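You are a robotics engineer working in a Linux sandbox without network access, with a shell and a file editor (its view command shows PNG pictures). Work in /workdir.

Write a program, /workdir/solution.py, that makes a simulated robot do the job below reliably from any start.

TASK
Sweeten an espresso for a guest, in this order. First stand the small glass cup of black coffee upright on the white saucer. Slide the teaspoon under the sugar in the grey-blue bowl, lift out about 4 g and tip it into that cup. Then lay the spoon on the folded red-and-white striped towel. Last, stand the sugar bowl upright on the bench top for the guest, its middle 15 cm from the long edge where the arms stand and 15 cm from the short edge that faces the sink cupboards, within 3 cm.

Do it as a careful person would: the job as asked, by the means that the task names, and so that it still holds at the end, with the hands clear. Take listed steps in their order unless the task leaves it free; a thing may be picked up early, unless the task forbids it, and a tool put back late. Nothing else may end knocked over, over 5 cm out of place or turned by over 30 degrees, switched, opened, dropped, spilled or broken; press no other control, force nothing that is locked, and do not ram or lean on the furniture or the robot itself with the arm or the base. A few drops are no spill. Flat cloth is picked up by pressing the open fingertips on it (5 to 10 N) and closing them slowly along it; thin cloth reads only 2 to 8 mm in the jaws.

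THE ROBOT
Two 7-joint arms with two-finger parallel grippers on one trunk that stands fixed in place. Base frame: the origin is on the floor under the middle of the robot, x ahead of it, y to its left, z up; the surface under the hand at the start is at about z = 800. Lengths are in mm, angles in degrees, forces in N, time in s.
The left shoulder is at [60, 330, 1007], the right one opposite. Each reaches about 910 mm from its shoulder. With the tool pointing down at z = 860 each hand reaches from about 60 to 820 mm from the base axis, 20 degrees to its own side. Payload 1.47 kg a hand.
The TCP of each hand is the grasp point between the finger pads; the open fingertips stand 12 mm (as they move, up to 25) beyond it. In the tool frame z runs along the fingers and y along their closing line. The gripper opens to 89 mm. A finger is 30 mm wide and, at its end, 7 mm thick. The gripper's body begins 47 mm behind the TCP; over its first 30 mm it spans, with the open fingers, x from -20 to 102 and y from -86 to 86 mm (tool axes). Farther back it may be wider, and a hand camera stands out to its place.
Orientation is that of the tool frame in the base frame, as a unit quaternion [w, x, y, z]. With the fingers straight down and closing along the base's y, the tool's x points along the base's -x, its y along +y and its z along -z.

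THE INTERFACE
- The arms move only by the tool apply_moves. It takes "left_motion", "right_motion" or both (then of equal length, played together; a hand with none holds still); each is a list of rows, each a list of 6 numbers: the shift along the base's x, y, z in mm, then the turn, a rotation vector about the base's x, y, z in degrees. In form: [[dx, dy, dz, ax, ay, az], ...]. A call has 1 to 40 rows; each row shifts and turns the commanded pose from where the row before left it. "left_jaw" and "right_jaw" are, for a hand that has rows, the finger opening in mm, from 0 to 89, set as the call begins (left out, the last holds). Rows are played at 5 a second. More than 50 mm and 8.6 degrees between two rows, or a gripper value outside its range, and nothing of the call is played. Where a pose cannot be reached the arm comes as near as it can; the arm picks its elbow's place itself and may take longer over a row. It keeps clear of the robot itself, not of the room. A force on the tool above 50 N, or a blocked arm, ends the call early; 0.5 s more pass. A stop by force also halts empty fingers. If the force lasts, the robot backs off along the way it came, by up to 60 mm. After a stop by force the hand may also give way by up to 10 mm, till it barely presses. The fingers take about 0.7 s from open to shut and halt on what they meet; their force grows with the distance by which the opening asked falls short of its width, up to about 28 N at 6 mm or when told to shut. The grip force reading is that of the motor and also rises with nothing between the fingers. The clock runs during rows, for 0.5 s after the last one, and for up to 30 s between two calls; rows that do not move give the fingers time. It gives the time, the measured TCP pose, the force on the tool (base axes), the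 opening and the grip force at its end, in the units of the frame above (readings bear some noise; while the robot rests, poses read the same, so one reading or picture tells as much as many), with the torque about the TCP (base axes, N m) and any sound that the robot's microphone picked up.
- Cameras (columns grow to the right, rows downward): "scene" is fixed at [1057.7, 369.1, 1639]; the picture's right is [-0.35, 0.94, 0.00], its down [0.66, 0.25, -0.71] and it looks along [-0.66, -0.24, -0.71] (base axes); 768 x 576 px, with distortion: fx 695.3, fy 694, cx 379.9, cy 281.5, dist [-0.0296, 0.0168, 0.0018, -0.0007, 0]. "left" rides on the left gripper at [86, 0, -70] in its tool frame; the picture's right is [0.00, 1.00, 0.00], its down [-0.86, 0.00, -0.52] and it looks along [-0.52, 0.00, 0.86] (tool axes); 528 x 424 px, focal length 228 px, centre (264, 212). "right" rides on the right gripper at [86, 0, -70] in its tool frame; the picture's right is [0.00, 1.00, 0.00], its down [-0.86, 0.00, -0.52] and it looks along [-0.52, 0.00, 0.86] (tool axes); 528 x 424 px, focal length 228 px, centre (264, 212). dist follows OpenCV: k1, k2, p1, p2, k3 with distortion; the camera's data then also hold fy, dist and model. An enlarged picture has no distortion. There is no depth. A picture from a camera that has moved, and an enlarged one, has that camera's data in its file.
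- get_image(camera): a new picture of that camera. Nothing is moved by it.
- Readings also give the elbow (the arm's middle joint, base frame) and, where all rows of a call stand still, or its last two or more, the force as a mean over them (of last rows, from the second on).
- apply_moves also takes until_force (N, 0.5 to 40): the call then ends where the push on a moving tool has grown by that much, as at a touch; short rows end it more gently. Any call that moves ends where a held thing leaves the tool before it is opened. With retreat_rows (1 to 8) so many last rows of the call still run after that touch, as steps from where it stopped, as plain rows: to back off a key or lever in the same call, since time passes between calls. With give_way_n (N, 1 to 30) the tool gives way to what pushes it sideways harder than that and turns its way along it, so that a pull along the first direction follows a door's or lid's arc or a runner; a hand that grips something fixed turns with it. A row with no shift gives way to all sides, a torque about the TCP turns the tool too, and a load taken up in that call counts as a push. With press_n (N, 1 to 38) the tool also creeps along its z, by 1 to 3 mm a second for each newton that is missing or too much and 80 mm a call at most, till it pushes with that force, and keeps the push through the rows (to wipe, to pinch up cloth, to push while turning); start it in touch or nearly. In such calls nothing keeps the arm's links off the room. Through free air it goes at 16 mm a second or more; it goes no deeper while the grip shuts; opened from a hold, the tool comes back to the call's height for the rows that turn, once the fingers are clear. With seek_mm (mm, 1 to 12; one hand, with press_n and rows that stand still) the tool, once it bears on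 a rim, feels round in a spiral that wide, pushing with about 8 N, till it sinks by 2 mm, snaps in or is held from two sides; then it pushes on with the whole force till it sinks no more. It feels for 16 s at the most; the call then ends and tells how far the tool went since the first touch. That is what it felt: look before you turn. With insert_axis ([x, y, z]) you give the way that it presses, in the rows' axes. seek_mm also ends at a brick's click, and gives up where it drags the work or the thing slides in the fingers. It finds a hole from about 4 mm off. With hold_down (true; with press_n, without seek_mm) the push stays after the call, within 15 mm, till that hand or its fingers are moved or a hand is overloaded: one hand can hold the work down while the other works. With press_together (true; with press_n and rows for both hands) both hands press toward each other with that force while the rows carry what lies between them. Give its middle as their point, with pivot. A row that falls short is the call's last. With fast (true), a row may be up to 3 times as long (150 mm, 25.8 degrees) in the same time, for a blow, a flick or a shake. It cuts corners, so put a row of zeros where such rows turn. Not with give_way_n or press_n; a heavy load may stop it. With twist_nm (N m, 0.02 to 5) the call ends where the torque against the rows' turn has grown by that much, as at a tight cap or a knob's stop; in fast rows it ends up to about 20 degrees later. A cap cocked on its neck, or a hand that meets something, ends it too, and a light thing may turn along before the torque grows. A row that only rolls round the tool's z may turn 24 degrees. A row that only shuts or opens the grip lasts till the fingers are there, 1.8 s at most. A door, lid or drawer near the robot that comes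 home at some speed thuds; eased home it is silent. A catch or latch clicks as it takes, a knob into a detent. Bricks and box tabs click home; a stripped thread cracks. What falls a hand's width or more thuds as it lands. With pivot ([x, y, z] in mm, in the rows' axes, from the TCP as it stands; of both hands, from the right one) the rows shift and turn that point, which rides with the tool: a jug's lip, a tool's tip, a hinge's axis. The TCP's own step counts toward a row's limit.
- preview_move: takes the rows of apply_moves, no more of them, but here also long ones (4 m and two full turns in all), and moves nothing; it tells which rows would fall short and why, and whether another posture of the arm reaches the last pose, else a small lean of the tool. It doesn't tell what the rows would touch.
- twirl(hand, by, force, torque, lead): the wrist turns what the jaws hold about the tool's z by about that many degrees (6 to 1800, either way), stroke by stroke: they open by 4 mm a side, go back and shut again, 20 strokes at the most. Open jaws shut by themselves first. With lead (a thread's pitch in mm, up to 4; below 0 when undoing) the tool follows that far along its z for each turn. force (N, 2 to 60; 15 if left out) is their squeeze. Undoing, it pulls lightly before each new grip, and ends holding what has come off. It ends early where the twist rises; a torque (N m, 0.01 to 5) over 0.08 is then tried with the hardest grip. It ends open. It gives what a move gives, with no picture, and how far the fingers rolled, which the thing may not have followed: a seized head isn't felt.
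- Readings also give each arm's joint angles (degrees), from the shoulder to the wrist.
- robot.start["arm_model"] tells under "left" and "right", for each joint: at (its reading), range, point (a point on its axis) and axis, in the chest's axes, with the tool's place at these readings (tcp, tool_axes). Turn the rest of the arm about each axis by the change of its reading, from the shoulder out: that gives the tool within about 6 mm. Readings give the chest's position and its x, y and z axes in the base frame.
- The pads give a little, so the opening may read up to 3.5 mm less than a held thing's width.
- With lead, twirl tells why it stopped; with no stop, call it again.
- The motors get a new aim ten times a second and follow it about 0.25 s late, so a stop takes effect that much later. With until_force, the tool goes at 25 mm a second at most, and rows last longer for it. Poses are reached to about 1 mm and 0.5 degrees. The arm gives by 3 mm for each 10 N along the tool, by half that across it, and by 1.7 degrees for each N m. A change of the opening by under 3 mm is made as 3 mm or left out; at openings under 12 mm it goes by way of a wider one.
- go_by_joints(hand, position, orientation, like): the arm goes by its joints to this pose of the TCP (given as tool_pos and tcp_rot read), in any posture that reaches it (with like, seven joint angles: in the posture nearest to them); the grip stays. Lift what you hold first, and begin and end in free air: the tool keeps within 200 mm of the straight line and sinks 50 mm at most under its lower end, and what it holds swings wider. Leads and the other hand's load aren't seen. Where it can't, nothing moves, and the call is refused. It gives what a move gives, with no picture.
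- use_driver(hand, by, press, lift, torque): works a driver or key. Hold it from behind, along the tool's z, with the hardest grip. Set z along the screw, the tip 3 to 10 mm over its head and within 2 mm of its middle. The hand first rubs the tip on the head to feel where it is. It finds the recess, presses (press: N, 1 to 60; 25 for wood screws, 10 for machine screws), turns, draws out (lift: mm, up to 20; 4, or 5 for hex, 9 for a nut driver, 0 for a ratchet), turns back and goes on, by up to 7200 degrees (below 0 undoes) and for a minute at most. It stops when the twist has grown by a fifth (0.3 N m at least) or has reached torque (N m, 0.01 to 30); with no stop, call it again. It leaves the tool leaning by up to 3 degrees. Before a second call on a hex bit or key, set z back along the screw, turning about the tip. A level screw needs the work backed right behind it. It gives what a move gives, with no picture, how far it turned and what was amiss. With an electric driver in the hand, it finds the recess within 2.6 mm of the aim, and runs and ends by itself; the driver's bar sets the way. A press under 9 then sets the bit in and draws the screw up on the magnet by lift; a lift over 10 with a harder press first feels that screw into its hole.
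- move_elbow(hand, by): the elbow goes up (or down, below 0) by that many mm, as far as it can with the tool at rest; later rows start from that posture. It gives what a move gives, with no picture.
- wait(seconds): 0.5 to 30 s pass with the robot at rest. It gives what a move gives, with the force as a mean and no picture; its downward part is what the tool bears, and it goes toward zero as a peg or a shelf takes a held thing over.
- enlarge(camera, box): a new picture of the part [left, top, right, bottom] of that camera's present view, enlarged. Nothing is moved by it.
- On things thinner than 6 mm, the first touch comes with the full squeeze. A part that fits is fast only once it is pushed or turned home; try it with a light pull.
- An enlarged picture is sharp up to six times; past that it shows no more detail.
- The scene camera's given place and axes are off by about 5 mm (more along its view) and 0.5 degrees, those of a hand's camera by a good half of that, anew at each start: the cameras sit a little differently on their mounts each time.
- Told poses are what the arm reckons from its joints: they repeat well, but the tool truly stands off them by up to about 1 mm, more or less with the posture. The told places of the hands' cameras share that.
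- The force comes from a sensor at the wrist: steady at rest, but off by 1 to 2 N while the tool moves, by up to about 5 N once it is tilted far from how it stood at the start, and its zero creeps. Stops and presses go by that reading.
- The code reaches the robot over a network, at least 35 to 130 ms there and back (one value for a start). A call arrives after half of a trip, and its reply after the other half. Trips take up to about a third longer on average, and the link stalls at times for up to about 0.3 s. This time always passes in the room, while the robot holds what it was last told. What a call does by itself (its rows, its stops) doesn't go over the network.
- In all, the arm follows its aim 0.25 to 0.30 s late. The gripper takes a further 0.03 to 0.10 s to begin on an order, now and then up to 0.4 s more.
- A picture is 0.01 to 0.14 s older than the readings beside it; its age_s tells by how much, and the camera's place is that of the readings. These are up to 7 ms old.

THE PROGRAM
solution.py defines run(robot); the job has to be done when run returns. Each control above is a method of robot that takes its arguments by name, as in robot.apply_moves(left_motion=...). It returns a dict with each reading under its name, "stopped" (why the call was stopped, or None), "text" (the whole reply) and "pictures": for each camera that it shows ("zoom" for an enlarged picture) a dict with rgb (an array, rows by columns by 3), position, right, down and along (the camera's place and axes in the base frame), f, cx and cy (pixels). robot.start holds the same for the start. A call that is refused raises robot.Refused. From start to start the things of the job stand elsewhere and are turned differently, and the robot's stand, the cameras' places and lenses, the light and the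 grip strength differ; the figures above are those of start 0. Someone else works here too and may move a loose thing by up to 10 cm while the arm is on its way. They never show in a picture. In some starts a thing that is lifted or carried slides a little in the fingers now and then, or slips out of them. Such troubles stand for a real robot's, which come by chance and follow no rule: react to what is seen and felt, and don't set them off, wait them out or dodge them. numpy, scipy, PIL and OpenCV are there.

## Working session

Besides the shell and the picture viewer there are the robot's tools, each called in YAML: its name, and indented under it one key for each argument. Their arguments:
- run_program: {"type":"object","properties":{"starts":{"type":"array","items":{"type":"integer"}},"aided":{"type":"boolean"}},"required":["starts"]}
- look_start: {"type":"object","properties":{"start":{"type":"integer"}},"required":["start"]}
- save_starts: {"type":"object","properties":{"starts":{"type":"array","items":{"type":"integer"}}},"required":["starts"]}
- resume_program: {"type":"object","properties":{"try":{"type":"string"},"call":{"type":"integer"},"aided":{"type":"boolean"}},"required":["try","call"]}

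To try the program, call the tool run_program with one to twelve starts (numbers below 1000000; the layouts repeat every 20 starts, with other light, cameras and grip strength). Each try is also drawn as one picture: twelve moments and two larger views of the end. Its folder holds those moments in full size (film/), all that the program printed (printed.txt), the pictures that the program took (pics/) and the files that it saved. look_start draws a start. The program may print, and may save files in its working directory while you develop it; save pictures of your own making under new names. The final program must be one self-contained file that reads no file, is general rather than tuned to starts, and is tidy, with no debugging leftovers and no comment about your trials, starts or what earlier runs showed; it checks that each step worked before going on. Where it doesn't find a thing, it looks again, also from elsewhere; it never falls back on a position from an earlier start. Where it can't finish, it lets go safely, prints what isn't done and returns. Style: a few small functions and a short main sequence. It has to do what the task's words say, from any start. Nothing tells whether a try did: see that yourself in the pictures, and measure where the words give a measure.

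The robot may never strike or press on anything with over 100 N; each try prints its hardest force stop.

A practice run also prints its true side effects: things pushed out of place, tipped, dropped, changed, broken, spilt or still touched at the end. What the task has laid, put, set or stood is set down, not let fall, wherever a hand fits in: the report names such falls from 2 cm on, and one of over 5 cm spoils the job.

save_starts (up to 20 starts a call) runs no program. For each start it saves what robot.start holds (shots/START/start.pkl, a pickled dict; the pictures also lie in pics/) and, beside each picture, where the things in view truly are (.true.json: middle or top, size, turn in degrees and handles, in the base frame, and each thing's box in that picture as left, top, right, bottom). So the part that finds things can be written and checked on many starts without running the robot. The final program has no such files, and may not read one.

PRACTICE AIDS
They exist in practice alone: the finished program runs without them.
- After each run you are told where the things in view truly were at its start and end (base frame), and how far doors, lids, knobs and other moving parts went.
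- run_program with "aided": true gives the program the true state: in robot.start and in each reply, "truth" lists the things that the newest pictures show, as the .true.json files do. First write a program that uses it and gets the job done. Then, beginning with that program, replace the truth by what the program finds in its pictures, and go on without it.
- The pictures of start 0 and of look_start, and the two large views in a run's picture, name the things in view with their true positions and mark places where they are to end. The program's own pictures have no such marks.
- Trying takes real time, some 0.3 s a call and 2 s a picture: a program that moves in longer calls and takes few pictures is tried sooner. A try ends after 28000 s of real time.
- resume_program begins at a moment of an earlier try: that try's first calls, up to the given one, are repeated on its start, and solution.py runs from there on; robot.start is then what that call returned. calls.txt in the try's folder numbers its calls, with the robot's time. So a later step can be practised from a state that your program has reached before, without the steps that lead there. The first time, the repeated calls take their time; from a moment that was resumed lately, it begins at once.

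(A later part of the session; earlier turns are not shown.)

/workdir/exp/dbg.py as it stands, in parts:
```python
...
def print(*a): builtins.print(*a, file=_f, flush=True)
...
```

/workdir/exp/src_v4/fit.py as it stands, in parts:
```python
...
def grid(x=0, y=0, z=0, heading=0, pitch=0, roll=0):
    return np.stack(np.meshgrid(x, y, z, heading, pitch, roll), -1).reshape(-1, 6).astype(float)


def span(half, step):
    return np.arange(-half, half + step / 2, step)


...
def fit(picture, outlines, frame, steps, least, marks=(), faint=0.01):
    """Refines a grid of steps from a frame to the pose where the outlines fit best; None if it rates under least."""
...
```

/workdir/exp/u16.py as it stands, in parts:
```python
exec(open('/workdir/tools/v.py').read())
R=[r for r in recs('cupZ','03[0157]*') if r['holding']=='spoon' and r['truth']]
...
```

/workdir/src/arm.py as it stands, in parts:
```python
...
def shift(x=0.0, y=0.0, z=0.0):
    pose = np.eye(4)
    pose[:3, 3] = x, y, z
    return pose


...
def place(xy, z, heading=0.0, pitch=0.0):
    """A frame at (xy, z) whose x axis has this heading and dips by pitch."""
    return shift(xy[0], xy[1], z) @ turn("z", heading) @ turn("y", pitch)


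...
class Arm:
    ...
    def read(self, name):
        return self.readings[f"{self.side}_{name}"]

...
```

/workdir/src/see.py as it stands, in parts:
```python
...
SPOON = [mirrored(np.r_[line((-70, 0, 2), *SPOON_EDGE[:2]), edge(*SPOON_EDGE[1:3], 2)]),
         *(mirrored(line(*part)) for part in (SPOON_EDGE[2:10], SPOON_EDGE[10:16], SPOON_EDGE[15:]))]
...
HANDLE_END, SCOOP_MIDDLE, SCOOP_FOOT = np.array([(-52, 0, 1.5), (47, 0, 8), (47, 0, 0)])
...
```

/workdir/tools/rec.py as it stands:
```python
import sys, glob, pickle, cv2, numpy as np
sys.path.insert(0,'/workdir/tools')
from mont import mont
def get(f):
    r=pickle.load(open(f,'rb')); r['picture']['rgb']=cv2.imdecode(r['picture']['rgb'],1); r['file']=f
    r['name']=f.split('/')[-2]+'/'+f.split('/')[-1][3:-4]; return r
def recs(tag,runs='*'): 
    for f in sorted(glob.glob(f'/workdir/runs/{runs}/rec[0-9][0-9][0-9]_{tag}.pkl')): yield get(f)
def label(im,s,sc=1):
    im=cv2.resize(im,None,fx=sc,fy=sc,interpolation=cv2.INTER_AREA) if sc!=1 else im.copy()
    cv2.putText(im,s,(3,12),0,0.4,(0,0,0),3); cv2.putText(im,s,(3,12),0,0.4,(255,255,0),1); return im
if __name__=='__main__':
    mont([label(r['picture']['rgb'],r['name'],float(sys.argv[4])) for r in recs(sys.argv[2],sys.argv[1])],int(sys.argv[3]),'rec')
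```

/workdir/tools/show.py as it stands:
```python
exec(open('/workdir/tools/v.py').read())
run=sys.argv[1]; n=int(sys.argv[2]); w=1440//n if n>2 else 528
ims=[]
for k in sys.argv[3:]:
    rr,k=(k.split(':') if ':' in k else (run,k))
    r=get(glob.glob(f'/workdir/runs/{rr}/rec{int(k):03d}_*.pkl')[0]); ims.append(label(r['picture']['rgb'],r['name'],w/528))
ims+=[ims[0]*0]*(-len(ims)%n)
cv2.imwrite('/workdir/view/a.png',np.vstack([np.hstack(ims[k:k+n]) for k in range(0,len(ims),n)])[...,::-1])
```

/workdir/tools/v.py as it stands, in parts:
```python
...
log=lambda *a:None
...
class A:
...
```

run_program:
  starts: [213,313,305,215,309,315]
  aided: true

```text
start 213: the program ran to its end; ended at 737 s after 410 calls; force stops 1, the hardest at 50 N; side effects: none; picture: runs/040_start213/film.png
truly, at the start (base frame, mm): small glass cup middle [723.0, 235.0, 838.0], turned 155.0 degrees; saucer middle [458.0, 378.0, 810.0], turned -147.0 degrees; teaspoon middle [483.0, -184.0, 807.0], turned 173.0 degrees; sugar bowl middle [450.0, -50.0, 883.0], turned -90.0 degrees; folded tea towel middle [642.0, -27.0, 808.0], turned 170.0 degrees; coffee bench front top [470.0, 520.0, 800.0], turned -90.0 degrees; sugar box middle [450.0, -50.0, 827.0], turned -90.0 degrees; folding cup shelf middle [651.0, 829.0, 945.0], turned to 92.0 degrees (shut 0.0, open 92.0); used vanilla coffee capsule middle [667.0, 687.0, 814.0], turned -86.0 degrees; steam wand middle [721.0, 758.0, 940.0], turned to 0.0 degrees (shut 0.0, open 72.0)
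truly, at the end (base frame, mm): small glass cup middle [451.0, 386.0, 844.0], turned 137.0 degrees; saucer middle [458.0, 378.0, 810.0], turned -147.0 degrees; teaspoon middle [642.0, -21.0, 824.0], turned 27.0 degrees; sugar bowl middle [480.0, -276.0, 829.0], turned -90.0 degrees; folded tea towel middle [642.0, -27.0, 808.0], turned 170.0 degrees; coffee bench front top [470.0, 520.0, 800.0], turned -90.0 degrees; sugar box middle [450.0, -49.0, 827.0], turned -90.0 degrees; decaf coffee capsule middle [824.0, -116.0, 818.0], turned 55.0 degrees; steel waste bowl middle [870.0, -320.0, 835.0], turned -90.0 degrees; decaf coffee capsule middle [873.0, -118.0, 818.0], turned -180.0 degrees; wooden capsule tray middle [875.0, -95.0, 809.0], turned -93.0 degrees; dark coffee capsule middle [833.0, -21.0, 818.0], turned -38.0 degrees; used vanilla coffee capsule middle [667.0, 687.0, 814.0], turned -86.0 degrees; mild coffee capsule middle [877.0, -69.0, 818.0], turned 104.0 degrees; double-wall glass mug middle [857.0, 463.0, 852.0], turned -6.0 degrees
truly, parts that move: folding cup shelf turns from 0 (shut) to 92 (open) degrees: 92 at the start, 92 to 92 on the way, 92 at the end; steam wand turns from 0 (shut) to 72 (open) degrees: 0 at the start, 0 to 0 on the way, 0 at the end; froth dial turns from -60 (shut) to 60 (open) degrees: 60 at the start, 60 to 60 on the way, 60 at the end; latte machine capsule lid turns from 0 (shut) to 85 (open) degrees: -0 at the start, -0 to -0 on the way, -0 at the end; latte button slides from 0 (shut) to 2 (open) mm: -0 at the start, -0 to -0 on the way, -0 at the end
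The spoon was lost from sight.
The right hand did not get where it was sent.
No spoonful came near enough to 4 g.
The spoon slipped out of the right hand.
The job is done.

start 313: the program ran to its end; ended at 270 s after 147 calls; force stops 0; side effects: none; picture: runs/040_start313/film.png
truly, at the start (base frame, mm): small glass cup middle [723.0, 235.0, 838.0], turned 155.0 degrees; saucer middle [458.0, 378.0, 810.0], turned -147.0 degrees; teaspoon middle [483.0, -184.0, 807.0], turned 173.0 degrees; sugar bowl middle [450.0, -50.0, 883.0], turned -90.0 degrees; folded tea towel middle [642.0, -27.0, 808.0], turned 170.0 degrees; coffee bench front top [470.0, 520.0, 800.0], turned -90.0 degrees; sugar box middle [450.0, -50.0, 827.0], turned -90.0 degrees; steam machine brew button middle [688.0, 747.0, 1031.0], slid to -0.0 (shut 0.0, open 2.0); steam wand middle [721.0, 757.0, 940.0], turned to 0.0 degrees (shut 0.0, open 72.0); used vanilla coffee capsule middle [667.0, 687.0, 814.0], turned -86.0 degrees
truly, at the end (base frame, mm): small glass cup middle [450.0, 384.0, 844.0], turned 136.0 degrees; saucer middle [458.0, 378.0, 810.0], turned -147.0 degrees; teaspoon middle [642.0, -22.0, 824.0], turned 28.0 degrees; sugar bowl middle [480.0, -276.0, 829.0], turned -91.0 degrees; folded tea towel middle [642.0, -27.0, 808.0], turned 170.0 degrees; coffee bench front top [470.0, 520.0, 800.0], turned -90.0 degrees; sugar box middle [450.0, -50.0, 827.0], turned -90.0 degrees; decaf coffee capsule middle [824.0, -116.0, 818.0], turned 55.0 degrees; steel waste bowl middle [870.0, -320.0, 835.0], turned -90.0 degrees; used dark coffee capsule middle [867.0, -301.0, 817.0], turned -90.0 degrees; vanilla coffee capsule middle [872.0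, -169.0, 818.0], turned 105.0 degrees; decaf coffee capsule middle [873.0, -118.0, 818.0], turned -180.0 degrees; wooden capsule tray middle [875.0, -95.0, 809.0], turned -93.0 degrees; dark coffee capsule middle [833.0, -21.0, 818.0], turned -38.0 degrees; used vanilla coffee capsule middle [667.0, 687.0, 814.0], turned -86.0 degrees; vanilla coffee capsule middle [918.0, -169.0, 818.0], turned -101.0 degrees
truly, parts that move: steam machine brew button slides from 0 (shut) to 2 (open) mm: -0 at the start, -0 to -0 on the way, -0 at the end; steam wand turns from 0 (shut) to 72 (open) degrees: 0 at the start, 0 to 0 on the way, 0 at the end; milk spout turns from 0 (shut) to 75 (open) degrees: 0 at the start, 0 to 0 on the way, 0 at the end; froth dial turns from -60 (shut) to 60 (open) degrees: 60 at the start, 60 to 60 on the way, 60 at the end; latte machine capsule lid turns from 0 (shut) to 85 (open) degrees: -0 at the start, -0 to -0 on the way, -0 at the end; espresso button slides from 0 (shut) to 2 (open) mm: -0 at the start, -0 to -0 on the way, -0 at the end; long coffee button slides from 0 (shut) to 2 (open) mm: -0 at the start, -0 to -0 on the way, -0 at the end; latte button slides from 0 (shut) to 2 (open) mm: -0 at the start, -0 to -0 on the way, -0 at the end
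The job is done.

start 305: the program ran to its end; ended at 501 s after 297 calls; force stops 0; side effects: none; picture: runs/040_start305/film.png
truly, at the start (base frame, mm): small glass cup middle [638.0, 425.0, 838.0], turned -84.0 degrees; saucer middle [526.0, 150.0, 810.0], turned 82.0 degrees; teaspoon middle [442.0, -181.0, 807.0], turned -164.0 degrees; sugar bowl middle [450.0, -50.0, 883.0], turned -90.0 degrees; folded tea towel middle [660.0, -259.0, 808.0], turned 24.0 degrees; coffee bench front top [470.0, 520.0, 800.0], turned -90.0 degrees; sugar box middle [450.0, -50.0, 827.0], turned -90.0 degrees; cup size dial middle [682.0, 745.0, 1063.0], turned to -50.0 degrees (shut -50.0, open 50.0); steam machine brew button middle [688.0, 747.0, 1031.0], slid to -0.0 (shut 0.0, open 2.0); folding cup shelf middle [651.0, 828.0, 945.0], turned to 92.0 degrees (shut 0.0, open 92.0); used vanilla coffee capsule middle [667.0, 687.0, 814.0], turned -86.0 degrees; steam wand middle [721.0, 757.0, 940.0], turned to 0.0 degrees (shut 0.0, open 72.0); steam machine capsule lid middle [727.0, 807.0, 1105.0], turned to -0.0 degrees (shut 0.0, open 100.0)
truly, at the end (base frame, mm): small glass cup middle [519.0, 142.0, 844.0], turned -136.0 degrees; saucer middle [526.0, 150.0, 810.0], turned 82.0 degrees; teaspoon middle [663.0, -259.0, 824.0], turned 7.0 degrees; sugar bowl middle [483.0, -279.0, 829.0], turned -91.0 degrees; folded tea towel middle [660.0, -259.0, 808.0], turned 24.0 degrees; sugar box middle [450.0, -50.0, 827.0], turned -90.0 degrees; decaf coffee capsule middle [824.0, -116.0, 818.0], turned 55.0 degrees; steel waste bowl middle [870.0, -320.0, 835.0], turned -90.0 degrees; used dark coffee capsule middle [867.0, -301.0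, 817.0], turned -90.0 degrees; used mild coffee capsule middle [874.0, -340.0, 817.0], turned -20.0 degrees; vanilla coffee capsule middle [872.0, -169.0, 818.0], turned 105.0 degrees; decaf coffee capsule middle [873.0, -118.0, 818.0], turned -180.0 degrees; cup size dial middle [682.0, 745.0, 1063.0], turned to -50.0 degrees (shut -50.0, open 50.0); wooden capsule tray middle [875.0, -95.0, 809.0], turned -93.0 degrees; dark coffee capsule middle [833.0, -21.0, 818.0], turned -38.0 degrees; steam machine brew button middle [688.0, 747.0, 1031.0], slid to -0.0 (shut 0.0, open 2.0)
truly, parts that move: cup size dial turns from -50 (shut) to 50 (open) degrees: -50 at the start, -50 to -50 on the way, -50 at the end; steam machine brew button slides from 0 (shut) to 2 (open) mm: -0 at the start, -0 to -0 on the way, -0 at the end; folding cup shelf turns from 0 (shut) to 92 (open) degrees: 92 at the start, 92 to 92 on the way, 92 at the end; steam wand turns from 0 (shut) to 72 (open) degrees: 0 at the start, 0 to 0 on the way, 0 at the end; steam machine capsule lid turns from 0 (shut) to 100 (open) degrees: -0 at the start, -0 to -0 on the way, -0 at the end; froth dial turns from -60 (shut) to 60 (open) degrees: 60 at the start, 60 to 60 on the way, 60 at the end; latte machine capsule lid turns from 0 (shut) to 85 (open) degrees: -0 at the start, -0 to -0 on the way, -0 at the end; espresso button slides from 0 (shut) to 2 (open) mm: -0 at the start, -0 to -0 on the way, -0 at the end
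The spoon slipped out of the left hand.
The spoon slipped out of the right hand.
The job is done.

start 215: the program ran to its end; ended at 321 s after 189 calls; force stops 0; side effects: none; picture: runs/040_start215/film.png
truly, at the start (base frame, mm): small glass cup middle [706.0, 405.0, 838.0], turned -76.0 degrees; saucer middle [458.0, 176.0, 810.0], turned 28.0 degrees; teaspoon middle [436.0, -234.0, 807.0], turned 111.0 degrees; sugar bowl middle [500.0, -50.0, 883.0], turned -90.0 degrees; folded tea towel middle [676.0, -100.0, 808.0], turned 92.0 degrees; coffee bench front top [520.0, 520.0, 800.0], turned -90.0 degrees; sugar box middle [500.0, -50.0, 827.0], turned -90.0 degrees; cup size dial middle [732.0, 745.0, 1063.0], turned to -50.0 degrees (shut -50.0, open 50.0); steam machine brew button middle [738.0, 747.0, 1031.0], slid to -0.0 (shut 0.0, open 2.0)
truly, at the end (base frame, mm): small glass cup middle [459.0, 162.0, 844.0], turned -95.0 degrees; saucer middle [458.0, 176.0, 810.0], turned 28.0 degrees; teaspoon middle [679.0, -100.0, 824.0], turned 19.0 degrees; sugar bowl middle [528.0, -279.0, 829.0], turned -88.0 degrees; folded tea towel middle [676.0, -100.0, 808.0], turned 92.0 degrees; coffee bench front top [520.0, 520.0, 800.0], turned -90.0 degrees; sugar box middle [500.0, -50.0, 827.0], turned -90.0 degrees; decaf coffee capsule middle [874.0, -116.0, 818.0], turned 55.0 degrees; steel waste bowl middle [920.0, -320.0, 835.0], turned -90.0 degrees; used dark coffee capsule middle [917.0, -301.0, 817.0], turned -90.0 degrees; used mild coffee capsule middle [924.0, -340.0, 817.0], turned -20.0 degrees; vanilla coffee capsule middle [922.0, -169.0, 818.0], turned 105.0 degrees; decaf coffee capsule middle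 [923.0, -118.0, 818.0], turned -180.0 degrees; wooden capsule tray middle [925.0, -95.0, 809.0], turned -93.0 degrees; dark coffee capsule middle [883.0, -21.0, 818.0], turned -38.0 degrees; vanilla coffee capsule middle [968.0, -169.0, 818.0], turned -101.0 degrees
truly, parts that move: cup size dial turns from -50 (shut) to 50 (open) degrees: -50 at the start, -50 to -50 on the way, -50 at the end; steam machine brew button slides from 0 (shut) to 2 (open) mm: -0 at the start, -0 to -0 on the way, -0 at the end; milk spout turns from 0 (shut) to 75 (open) degrees: 0 at the start, 0 to 0 on the way, 0 at the end; froth dial turns from -60 (shut) to 60 (open) degrees: 60 at the start, 60 to 60 on the way, 60 at the end; latte machine capsule lid turns from 0 (shut) to 85 (open) degrees: -0 at the start, -0 to -0 on the way, -0 at the end; steam wand turns from 0 (shut) to 72 (open) degrees: 0 at the start, 0 to 0 on the way, 0 at the end
The cup has slid in the left hand.
The spoon slipped out of the right hand.
The job is done.

start 309: the program ran to its end; ended at 283 s after 157 calls; force stops 0; side effects: none; picture: runs/040_start309/film.png
truly, at the start (base frame, mm): small glass cup middle [717.0, 223.0, 838.0], turned -173.0 degrees; saucer middle [384.0, 318.0, 810.0], turned -17.0 degrees; teaspoon middle [407.0, -302.0, 807.0], turned 172.0 degrees; sugar bowl middle [400.0, -50.0, 883.0], turned -90.0 degrees; folded tea towel middle [619.0, -71.0, 808.0], turned -84.0 degrees; coffee bench front top [420.0, 520.0, 800.0], turned -90.0 degrees; sugar box middle [400.0, -50.0, 827.0], turned -90.0 degrees; cup size dial middle [632.0, 745.0, 1063.0], turned to -50.0 degrees (shut -50.0, open 50.0); steam machine brew button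 middle [638.0, 747.0, 1031.0], slid to -0.0 (shut 0.0, open 2.0); folding cup shelf middle [601.0, 828.0, 945.0], turned to 92.0 degrees (shut 0.0, open 92.0); steam wand middle [671.0, 757.0, 940.0], turned to 0.0 degrees (shut 0.0, open 72.0); used vanilla coffee capsule middle [617.0, 687.0, 814.0], turned -86.0 degrees
truly, at the end (base frame, mm): small glass cup middle [380.0, 308.0, 844.0], turned -104.0 degrees; saucer middle [384.0, 318.0, 810.0], turned -17.0 degrees; teaspoon middle [622.0, -70.0, 824.0], turned 25.0 degrees; sugar bowl middle [426.0, -280.0, 829.0], turned -90.0 degrees; folded tea towel middle [619.0, -71.0, 808.0], turned -84.0 degrees; coffee bench front top [420.0, 520.0, 800.0], turned -90.0 degrees; sugar box middle [400.0, -50.0, 827.0], turned -90.0 degrees; decaf coffee capsule middle [774.0, -116.0, 818.0], turned 55.0 degrees; steel waste bowl middle [820.0, -320.0, 835.0], turned -90.0 degrees; used dark coffee capsule middle [817.0, -301.0, 817.0], turned -90.0 degrees; used mild coffee capsule middle [824.0, -340.0, 817.0], turned -20.0 degrees; cup size dial middle [632.0, 745.0, 1063.0], turned to -50.0 degrees (shut -50.0, open 50.0); vanilla coffee capsule middle [822.0, -169.0, 818.0], turned 105.0 degrees; double-wall glass mug middle [807.0, 463.0, 852.0], turned -6.0 degrees; used vanilla coffee capsule middle [617.0, 687.0, 814.0], turned -86.0 degrees; decaf coffee capsule middle [823.0, -118.0, 818.0], turned -180.0 degrees
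truly, parts that move: cup size dial turns from -50 (shut) to 50 (open) degrees: -50 at the start, -50 to -50 on the way, -50 at the end; steam machine brew button slides from 0 (shut) to 2 (open) mm: -0 at the start, -0 to -0 on the way, -0 at the end; folding cup shelf turns from 0 (shut) to 92 (open) degrees: 92 at the start, 92 to 92 on the way, 92 at the end; steam wand turns from 0 (shut) to 72 (open) degrees: 0 at the start, 0 to 0 on the way, 0 at the end; froth dial turns from -60 (shut) to 60 (open) degrees: 60 at the start, 60 to 60 on the way, 60 at the end; latte machine capsule lid turns from 0 (shut) to 85 (open) degrees: -0 at the start, -0 to -0 on the way, -0 at the end; frother button slides from 0 (shut) to 2 (open) mm: -0 at the start, -0 to -0 on the way, -0 at the end; espresso button slides from 0 (shut) to 2 (open) mm: -0 at the start, -0 to -0 on the way, -0 at the end
The spoon slipped out of the right hand.
The job is done.

start 315: the program ran to its end; ended at 273 s after 161 calls; force stops 0; side effects: none; picture: runs/040_start315/film.png
truly, at the start (base frame, mm): small glass cup middle [706.0, 405.0, 838.0], turned -76.0 degrees; saucer middle [458.0, 176.0, 810.0], turned 28.0 degrees; teaspoon middle [436.0, -234.0, 807.0], turned 111.0 degrees; sugar bowl middle [500.0, -50.0, 883.0], turned -90.0 degrees; folded tea towel middle [676.0, -100.0, 808.0], turned 92.0 degrees; coffee bench front top [520.0, 520.0, 800.0], turned -90.0 degrees; sugar box middle [500.0, -50.0, 827.0], turned -90.0 degrees; folding cup shelf middle [701.0, 828.0, 945.0], turned to 92.0 degrees (shut 0.0, open 92.0)
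truly, at the end (base frame, mm): small glass cup middle [460.0, 163.0, 844.0], turned -91.0 degrees; saucer middle [458.0, 176.0, 810.0], turned 28.0 degrees; teaspoon middle [677.0, -101.0, 824.0], turned 20.0 degrees; sugar bowl middle [529.0, -279.0, 829.0], turned -89.0 degrees; folded tea towel middle [676.0, -101.0, 808.0], turned 92.0 degrees; coffee bench front top [520.0, 520.0, 800.0], turned -90.0 degrees; sugar box middle [500.0, -50.0, 827.0], turned -90.0 degrees; decaf coffee capsule middle [874.0, -116.0, 818.0], turned 55.0 degrees; steel waste bowl middle [920.0, -320.0, 835.0], turned -90.0 degrees; used dark coffee capsule middle [917.0, -301.0, 817.0], turned -90.0 degrees; used mild coffee capsule middle [924.0, -340.0, 817.0], turned -20.0 degrees; vanilla coffee capsule middle [922.0, -169.0, 818.0], turned 105.0 degrees; decaf coffee capsule middle [923.0, -118.0, 818.0], turned -180.0 degrees; wooden capsule tray middle [925.0, -95.0, 809.0], turned -93.0 degrees; dark coffee capsule middle [883.0, -21.0, 818.0], turned -38.0 degrees; vanilla coffee capsule middle [968.0, -169.0, 818.0], turned -101.0 degrees
truly, parts that move: folding cup shelf turns from 0 (shut) to 92 (open) degrees: 92 at the start, 92 to 92 on the way, 92 at the end; milk spout turns from 0 (shut) to 75 (open) degrees: 0 at the start, 0 to 0 on the way, 0 at the end; froth dial turns from -60 (shut) to 60 (open) degrees: 60 at the start, 60 to 60 on the way, 60 at the end; latte machine capsule lid turns from 0 (shut) to 85 (open) degrees: -0 at the start, -0 to -0 on the way, -0 at the end
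The spoon slipped out of the right hand.
The job is done.
```

```bash
cd /workdir && for d in runs/040_*; do echo -n "$(basename $d): "; grep -E "SEE held_spoon|TROUBLE|GRAMS|SEE held_cup" $d/log.txt | sed -E 's/SEE held_spoon \[[^]]*\] \[ *[-0-9.]+ +([-0-9.]+) +([-0-9.]+) *\].*/\2/; s/TROUBLE the /!/; s/GRAMS ([0-9.]{3}).*/\1g/; s/slipped out of the //; s/SEE held_//' | tr '\n' ' ' | cut -c1-330; echo; done; grep -n -B26 -A12 "TROUBLE the right hand did not get where" runs/040_start213/log.txt | grep -v -E "rec |fit |shades" | cut -c1-200
```

```text
040_start213: cup [ 0.2 -1.2  1.6] !spoon was lost from sight !right hand did not get where it was sent 17.1 17.6 1.5 1.0g 1.3g 1.1g 1.0g 1.1g 2.4g TROUBLE no spoonful came near enough to 4 g -16.3 -17.2 -0.7 1.8g 4.5g 1. -13.2 0.7 !spoon right hand 

040_start215: cup [ -4.4   8.  -28.1] !cup has slid in the left hand cup [1.4 0.3 0.4] -2.9 3.7g -0.9 -5.9 0.8 !spoon right hand 

040_start305: cup [1.2 0.5 5.4] 1.4 !spoon left hand -16.2 -15.6 !spoon right hand 0. 3.6g -4.6 -2.5 1.4 

040_start309: cup [ 1.6 -0.5 -0.2] -0.6 3.7g 7.2 0.1 0.5 !spoon right hand 

040_start313: cup [ 0.2 -1.6  1.6] 0. 4.4g -0. 1.8 0.2 

040_start315: cup [ 0.8 -0.9  7.1] !spoon right hand 9. 4.1g 10.1 5.7 6.3 

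127-   96.0 r [ 464. -424. 1048.] h 33 F [-1.6, -0.2, -0.1] w 88.9 [ 13 -31 -31 136   8  52 -53] ez 1282 
128-STEP sweeten
129-   98.1 r [ 450. -167. 1048.] h 63 F [-1.3, -0.2, -0.4] w 88.9 [ 32 -26 -16 136  17  51 -55] ez 1292 
134-SEE bowl [448.4 -50.5 854. ] 0 err [-1.6 -0.5]
135-   100.6 r [ 448. -326. 1048.] h 59 F [-1.4, 0.0, -0.4] w 88.9 [ 23 -32 -30 136  12  60 -68] ez 1281 
141-SEE spoon [ 398.6 -154.9  800.5] 172 err [-4.4 -0.9]
142-   109.3 r [ 393. -163.  953.] h 174 F [-0.7, -0.1, 0.2] w 22.0 [  54  -34  -33  152   -6   41 -145] ez 1274 
146-SEE spoon [ 403.4 -155.4  800.8] 172 err [ 0.4 -1.4]
147-   114.0 r [ 399. -164.  869.] h 173 F [-1.2, -0.1, -0.4] w 22.0 [  62  -23  -44  158    0   24 -154] ez 1292 
151-SEE spoon [ 403.5 -154.5  800.9] 173 err [ 0.5 -0.5]
152-   115.9 r [ 399. -164.  862.] h 174 F [-1.4, 0.1, -0.4] w 22.0 [  64  -22  -46  159    2   22 -156] ez 1292 stopped in row 2 (right hand): the force on the tool passed its limit at 50 N (t
153:TROUBLE the right hand did not get where it was sent
154-   116.9 l [ 450.  391. 1048.] h -46 F [0.2, -0.2, 0.7] w 88.9 [ 19 -33 -34 136   7  57 -62] ez 1277 
155-   117.7 l [ 450.  391. 1048.] h -46 F [-0.2, 0.0, 0.6] w 88.9 [ 19 -33 -34 136   7  57 -62] ez 1277 
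156-BY JOINTS from [ 19 -33 -34 136   7  57 -62]
157-   119.2 l [ 450.  391. 1048.] h -46 F [0.0, -0.2, 0.3] w 88.9 [ 19 -33 -34 136   8  58 -62] ez 1277 
158-   120.4 r [ 399. -164.  861.] h 174 F [-2.0, -1.4, -0.9] w 33.4 [  64  -22  -46  159    2   22 -156] ez 1292 
159-   121.8 r [ 392. -180.  908.] h 174 F [-1.1, 0.0, -0.5] w 33.8 [  54  -32  -39  158   -5   33 -151] ez 1277 
160-   123.6 r [ 392. -181. 1010.] h 174 F [-1.0, 0.1, -0.5] w 33.8 [  52  -40  -31  146   -6   53 -146] ez 1260 
161-   128.2 r [ 464. -423. 1048.] h 32 F [-1.5, 0.2, 0.0] w 88.5 [ 11 -30 -29 136   9  52 -54] ez 1284 
162-BY JOINTS from [ 11 -30 -29 136   9  52 -54]
163-   129.8 r [ 464. -423. 1048.] h 33 F [-1.5, 0.1, -0.1] w 88.5 [ 13 -30 -30 136   8  53 -53] ez 1283 
164-STEP sweeten
165-   131.9 r [ 452. -168. 1049.] h 63 F [-1.3, 0.3, -0.5] w 88.5 [ 31 -26 -16 136  17  52 -55] ez 1292 
```

```bash
cd /workdir && sed -n '165,262p' runs/040_start213/log.txt | grep -E "SEE|stopped|shades|rec .*(held|heap)|w [0-9]\." | cut -c1-170 | head -48; sed -n '143,151p' runs/040_start213/log.txt | grep rec
```

```text
SEE bowl [448.1 -49.9 854. ] 0 err [-1.9 -0.9]
   shades [np.float32(0.95), np.float32(0.54)] pitch -1.6
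SEE spoon [ 399.1 -154.2  798.7] 173 err [-3.9 -0.2]
   shades [np.float32(0.74), np.float32(0.82)] pitch 1.4
SEE spoon [ 404.2 -155.3  801.1] 172 err [ 1.2 -1.3]
   shades [np.float32(0.71), np.float32(0.89)] pitch 1.0
SEE spoon [ 403.7 -154.3  800.8] 173 err [ 0.7 -0.3]
   shades [np.float32(0.71), np.float32(0.88)] pitch 1.1
SEE spoon [ 403.7 -154.6  800.9] 172 err [ 0.7 -0.6]
   153.3 r [ 400. -164.  830.] h 173 F [-1.4, 0.2, 0.7] w 15.2 [  78  -18  -60  160    5   15 -160] ez 1294 stopped in row 9 (right hand): the force on the tool changed b
   155.3 r [ 401. -163.  830.] h 173 F [-1.0, -0.2, 3.3] w 6.1 [  78  -18  -61  160    5   14 -160] ez 1294 
   156.3 r [ 400. -163.  850.] h 173 F [-1.0, 0.2, -0.6] w 3.0 [  70  -21  -53  159    0   19 -156] ez 1292 
   158.2 r [ 472. -284.  850.] h 154 F [-1.2, 0.0, -0.7] w 3.0 [  67  -16  -67  153    4   19 -158] ez 1294 
   159.0 r [ 472. -284.  854.] h 154 F [-1.2, 0.0, -0.6] w 3.0 [  66  -17  -66  153    3   19 -157] ez 1294 
   159.8 r [ 472. -284.  854.] h 154 F [-1.2, 0.0, -0.2] w 3.0 [  66  -16  -66  152    3   20 -157] ez 1294 
   160.6 r [ 472. -284.  854.] h 154 F [-1.0, 0.0, -0.4] w 3.0 [  66  -16  -66  152    3   20 -157] ez 1294 
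   163.8 r [ 472. -283.  832.] h 154 F [-1.0, 0.2, 0.3] w 3.0 [  80  -17  -81  153    2   15 -157] ez 1290 stopped in row 13 (right hand): the force on the tool changed b
   shades [np.float32(0.91), np.float32(0.79)] pitch 3.1
SEE spoon [ 474.7 -277.4  802.6] 170 err [-2.3  0.6]
   shades [np.float32(0.84), np.float32(0.92)] pitch 1.3
SEE spoon [ 476.7 -279.2  801. ] 172 err [-0.3 -1.2]
   shades [np.float32(0.92), np.float32(0.9)] pitch 1.8
SEE spoon [ 476.8 -277.7  801.5] 170 err [-0.2  0.3]
   179.4 r [ 477. -277.  825.] h 170 F [-0.2, 0.0, 0.4] w 22.0 [  56    6  -49  138    8   38 -169] ez 1295 stopped in row 11 (right hand): the force on the tool changed 
   181.4 r [ 477. -278.  826.] h 170 F [-0.3, 0.0, 0.3] w 6.8 [  56    6  -49  138    8   38 -169] ez 1294 
   182.4 r [ 477. -278.  848.] h 170 F [0.0, 0.1, -0.6] w 6.8 [  56    2  -49  137    2   42 -165] ez 1299 
   183.2 r [ 478. -276.  848.] h 170 F [-0.1, -0.2, -0.4] w 6.8 [  56    2  -49  137    3   42 -165] ez 1299 
   190.2 r [ 478. -277.  848.] h -65 F [-0.2, -0.2, -0.2] w 6.8 [ 65   3 -58 137   4  42  69] ez 1298 
   191.6 r [ 484. -288.  861.] h -65 F [-0.3, 0.1, -1.1] w 6.8 [ 46  18 -55 122  40  71  34] ez 1277 
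   199.4 l [ 458. -230.  871.] h -65 F [0.3, -0.3, 0.7] w 8.7 [ 91  40 -41 101  76  25 -65] ez 1207 
   rec 46 held_spoonZ
SEE held_spoon [8.  0.2 0. ] [ 0.   0.9 17.1] 0.23 [-7.7  1.   3.6]
   209.8 l [ 455. -223.  886.] h -57 F [-0.2, -0.3, 0.3] w 8.7 [ 88  36 -41 102  80  33 -56] ez 1220 
   rec 47 held_spoonZ
SEE held_spoon [ 7.8 -0.2 -0. ] [-0.   0.8 17.6] 0.21 [-7.5  1.   3. ]
   214.6 l [ 455. -223.  875.] h -56 F [-0.1, -0.2, 0.2] w 8.7 [ 87  37 -40 102  82  32 -58] ez 1217 
   219.0 r [ 483. -285.  856.] h -65 F [1.1, 1.0, -0.7] w 6.1 [  4  11  -9 124  29  64  42] ez 1285 
   230.1 r [ 479. -277.  848.] h -65 F [-0.1, -0.4, -0.1] w 6.1 [ 13   2  -6 137   0  42  72] ez 1298 
   230.9 r [ 479. -277.  847.] h -65 F [-0.1, -0.4, 0.0] w 6.1 [ 13   2  -6 137   0  42  72] ez 1298 
   232.3 r [ 484. -287.  861.] h -65 F [-0.4, 0.5, -1.0] w 6.1 [  4  11 -10 123  28  65  43] ez 1285 
   240.5 l [ 457. -230.  871.] h -65 F [-0.4, 0.4, 0.9] w 8.7 [ 91  40 -41 101  76  25 -65] ez 1208 
   rec 34 spoonZ
   rec 35 spoonZ
```

```bash
cd /workdir && python3 tools/show.py 040_start213 4 35 42 45 46 47 48 50 51; grep -o "[^;]*limit.*" runs/040_start213/calls.txt | head -2
```

```text
(no output)
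```

View /workdir/view/a.png

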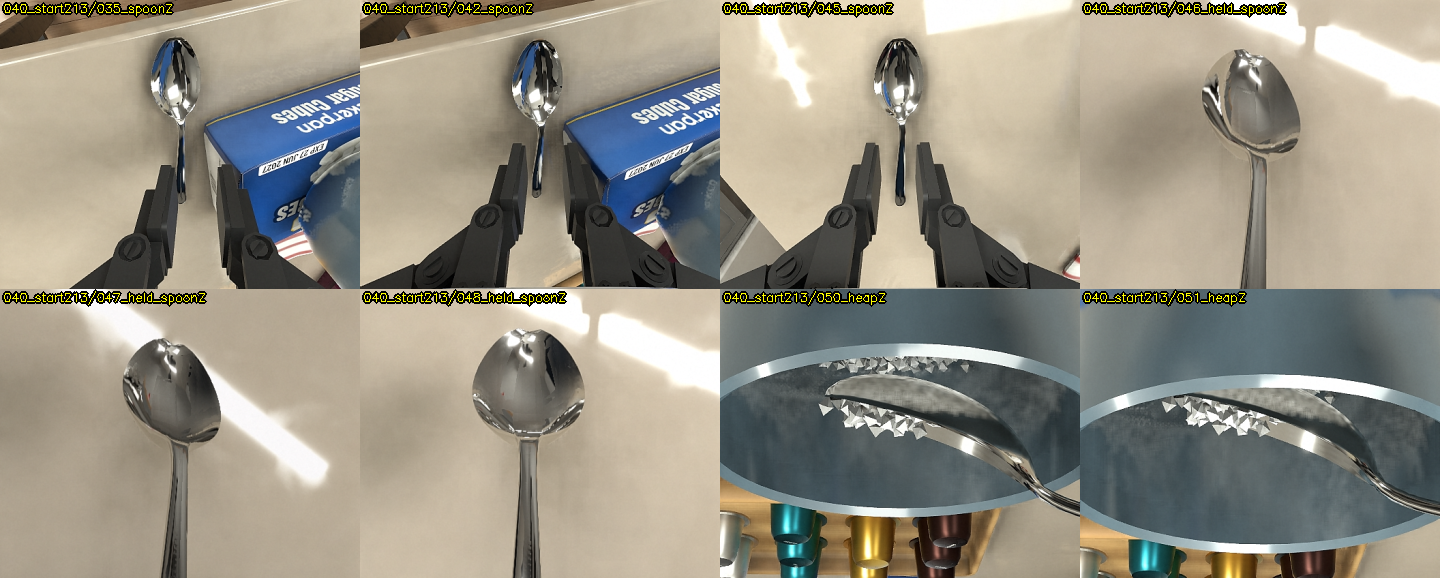

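```bash
cd /workdir && sed -n '/rec 48 held/,/TROUBLE no/p' runs/040_start213/log.txt | grep -E "SEE h|bottom|GRAMS|fit .* of 0.3 \[.* 0\. +0\. +0\. +[-0-9]|heap area" | cut -c1-130 | head -34; grep -h "SEE held_spoon" runs/040_start305/log.txt runs/040_start213/log.txt
```

```text
SEE held_spoon [-1.8 -0.1  0. ] [-0.  -6.5  1.5] 0.17 [-4.5 -0.1  4.6]
   fit 0.55 of 0.3 [ 1.5 -0.8  0.   0.   0.   0. ]
bottom -51.35100030059016
   fit 0.4 of 0.3 [-3.4  0.   0.   0.   0.   0. ]
   heap area 0.0 65.41589164733887 150.25573425292973
SEE heap [-3.4 -0.  -0. ] [0. 0. 0.] 1.0 [-2.2  0.3  1.9]
   fit 0.46 of 0.3 [ 3.8  0.   0.   0.  -0.8  0. ]
   heap area 0.0 72.70360946655273 95.50687896728516
SEE heap [ 3.7 -0.   1.4] [ 0.  -0.8  0. ] 1.0 [-6.   0.2  1.4]
GRAMS 1.0 pitch 37.5
   fit 0.48 of 0.3 [ 2.6 -0.1  0.   0.   0.   0. ]
bottom -53.42084883574125
   fit 0.37 of 0.3 [-3.4  0.   0.   0.   1.2  0. ]
   heap area 33.0625 66.37470626831055 151.1200622558594
SEE heap [-3.3 -0.  -2.2] [0.  1.2 0. ] 1.74 [-2.8  0.4  2.5]
   fit 0.44 of 0.3 [ 2.2  0.   0.   0.  -1.2  0. ]
   heap area 0.0 69.29094314575195 93.005400390625
SEE heap [ 2.  -0.   2.1] [-0.  -1.2 -0. ] 1.0 [-4.8 -0.1  1.1]
GRAMS 1.371953125 pitch 34.5
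   fit 0.52 of 0.3 [-0.2  0.4  0.   0.   0.   0. ]
bottom -52.02565491831092
   fit 0.41 of 0.3 [-4.5  0.   0.   0.   4.9  0. ]
   heap area 13.125 81.18434524536133 166.92921478271504
SEE heap [-4.3 -0.  -8.4] [0.  4.9 0. ] 1.3 [-1.6 -0.   3.1]
   fit 0.47 of 0.3 [ 3.3  0.   0.   0.  -1.3  0. ]
   heap area 0.0 68.77756690979004 91.54997283935548
SEE heap [3.1 0.  2.3] [-0.  -1.3 -0. ] 1.0 [-4.8  0.4  1.6]
GRAMS 1.14765625 pitch 31.5
   fit 0.54 of 0.3 [-0.8  1.3  0.   0.   0.   0. ]
bottom -53.04650468432192
   fit 0.39 of 0.3 [ 2.6  0.   0.   0.  -2.5  0. ]
   heap area 0.0 65.93284225463867 251.30063812255858
SEE heap [2.3 0.  4.3] [ 0.  -2.5 -0. ] 1.0 [-7.5  0.2  1.2]
   fit 0.37 of 0.3 [-4.1  0.   0.   0.   0.7  0. ]
SEE held_spoon [-1.6 -0.7  0. ] [0.  1.6 1.4] 0.29 [-1.8  0.9  3. ]
SEE held_spoon [ 0.2 -1.8 -0. ] [ -0.   -1.1 -16.2] 0.37 [-1.   1.1  1.6]
SEE held_spoon [ 0.5 -1.2 -0. ] [ -0.   -0.8 -15.6] 0.34 [-1.   0.5  1.6]
SEE held_spoon [ 0.5 -0.8 -0. ] [ 0. -1.  0.] 0.28 [-0.1  1.7  0.3]
SEE held_spoon [ 3.8 -0.9  0. ] [ 0.  -0.3 -4.6] 0.78 [-3.5  1.1  1.3]
SEE held_spoon [ 3.8 -1.2  0.1] [-0.   0.3 -2.5] 0.26 [-3.6  0.9  1.6]
SEE held_spoon [-1.5 -0.7 -0. ] [0.  4.  1.4] 0.29 [0.5 0.6 0.6]
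SEE held_spoon [8.  0.2 0. ] [ 0.   0.9 17.1] 0.23 [-7.7  1.   3.6]
SEE held_spoon [ 7.8 -0.2 -0. ] [-0.   0.8 17.6] 0.21 [-7.5  1.   3. ]
SEE held_spoon [-1.8 -0.1  0. ] [-0.  -6.5  1.5] 0.17 [-4.5 -0.1  4.6]
SEE held_spoon [ 4.3 -0.8 -0. ] [ -0.   -1.3 -16.3] 0.38 [-2.3  0.  -0.1]
SEE held_spoon [ 4.2 -0.2 -0. ] [  0.   -1.8 -17.2] 0.34 [-2.1 -0.8 -0.2]
SEE held_spoon [ 4.9  0.6 -0. ] [-0.  -3.1 -0.7] 0.24 [-4.4 -0.6  4.1]
SEE held_spoon [15.7  0.7  0.2] [-0.2 16.1  1. ] 0.65 [-26.2  -0.9   9.6]
SEE held_spoon [15.7 -1.2  0.2] [ -0.3  11.9 -13.2] 0.12 [-25.5  -1.8   6.9]
SEE held_spoon [-7.1  0.2 -0. ] [-0.  17.2  0.7] 0.25 [-5.7 -0.4  3.8]
```

```bash
cd /workdir && cat > exp/u17.py <<'E'
exec(open('/workdir/tools/v.py').read())
import re
rows=[]
for f in sorted(glob.glob('/workdir/runs/03[015-8]*/log.txt')+glob.glob('/workdir/runs/04*/log.txt')):
    run=f.split('/')[-2]; last=None; est=None
    for l in open(f):
        m=re.match(r'\s+rec (\d+) spoonZ',l)
        if m: k=int(m[1])
        m=re.match(r'SEE spoon \[(.*?)\] (\S+)',l)
        if m: last=k; est=np.array(m[1].split(),float),float(m[2])
        m=re.match(r'SEE held_spoon \[.*?\] \[(.*?)\]',l)
        if m and last:
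            roll=float(m[1].split()[2]); r=get(glob.glob(f'/workdir/runs/{run}/rec{last:03d}_*.pkl')[0]); last=None
            if est[0][2]>810: continue
            frame=place(est[0][:2],800,est[1])@shift(*SCOOP_FOOT)
            sc=[]; log=lambda *a: sc.append(a[1])
            p=fit(r['picture'],[part-SCOOP_FOOT for part in SPOON],frame,grid(span(3,1),span(4,1),0,span(3,1),(-3,0,3),span(24,8)),0,faint=0.1)
            rows.append((roll,np.degrees(np.arctan2(p[2,1],p[2,2])),sc[0],r['name']))
rows.sort()
print(' '.join('%.0f/%.0f'%x[:2] for x in rows)); A=np.array([x[:2] for x in rows]); print(np.corrcoef(A.T)[0,1],np.std(A[:,0]-A[:,1]))
E
time python3 exp/u17.py
```

```text
-17/-9 -16/-11 -16/-14 -16/-9 -16/-13 -16/-11 -16/-12 -16/-13 -7/-7 -7/-2 -6/-1 -5/-8 -5/-4 -4/-3 -4/-8 -4/-3 -4/-1 -4/-5 -4/-13 -3/1 -3/0 -3/-1 -3/-4 -2/1 -2/-1 -2/23 -1/0 -1/-3 -1/-4 -1/1 -0/-1 -0/2 -0/-1 -0/-1 0/1 0/3 0/13 0/-1 1/-3 1/-3 1/-16 1/-15 2/-1 2/12 4/-1 5/-2 6/-1 6/2 6/13 6/10 9/13 17/13
0.6467058727494049 6.400207354634527
real	0m13.323s
user	0m12.439s
sys	0m0.961s
```

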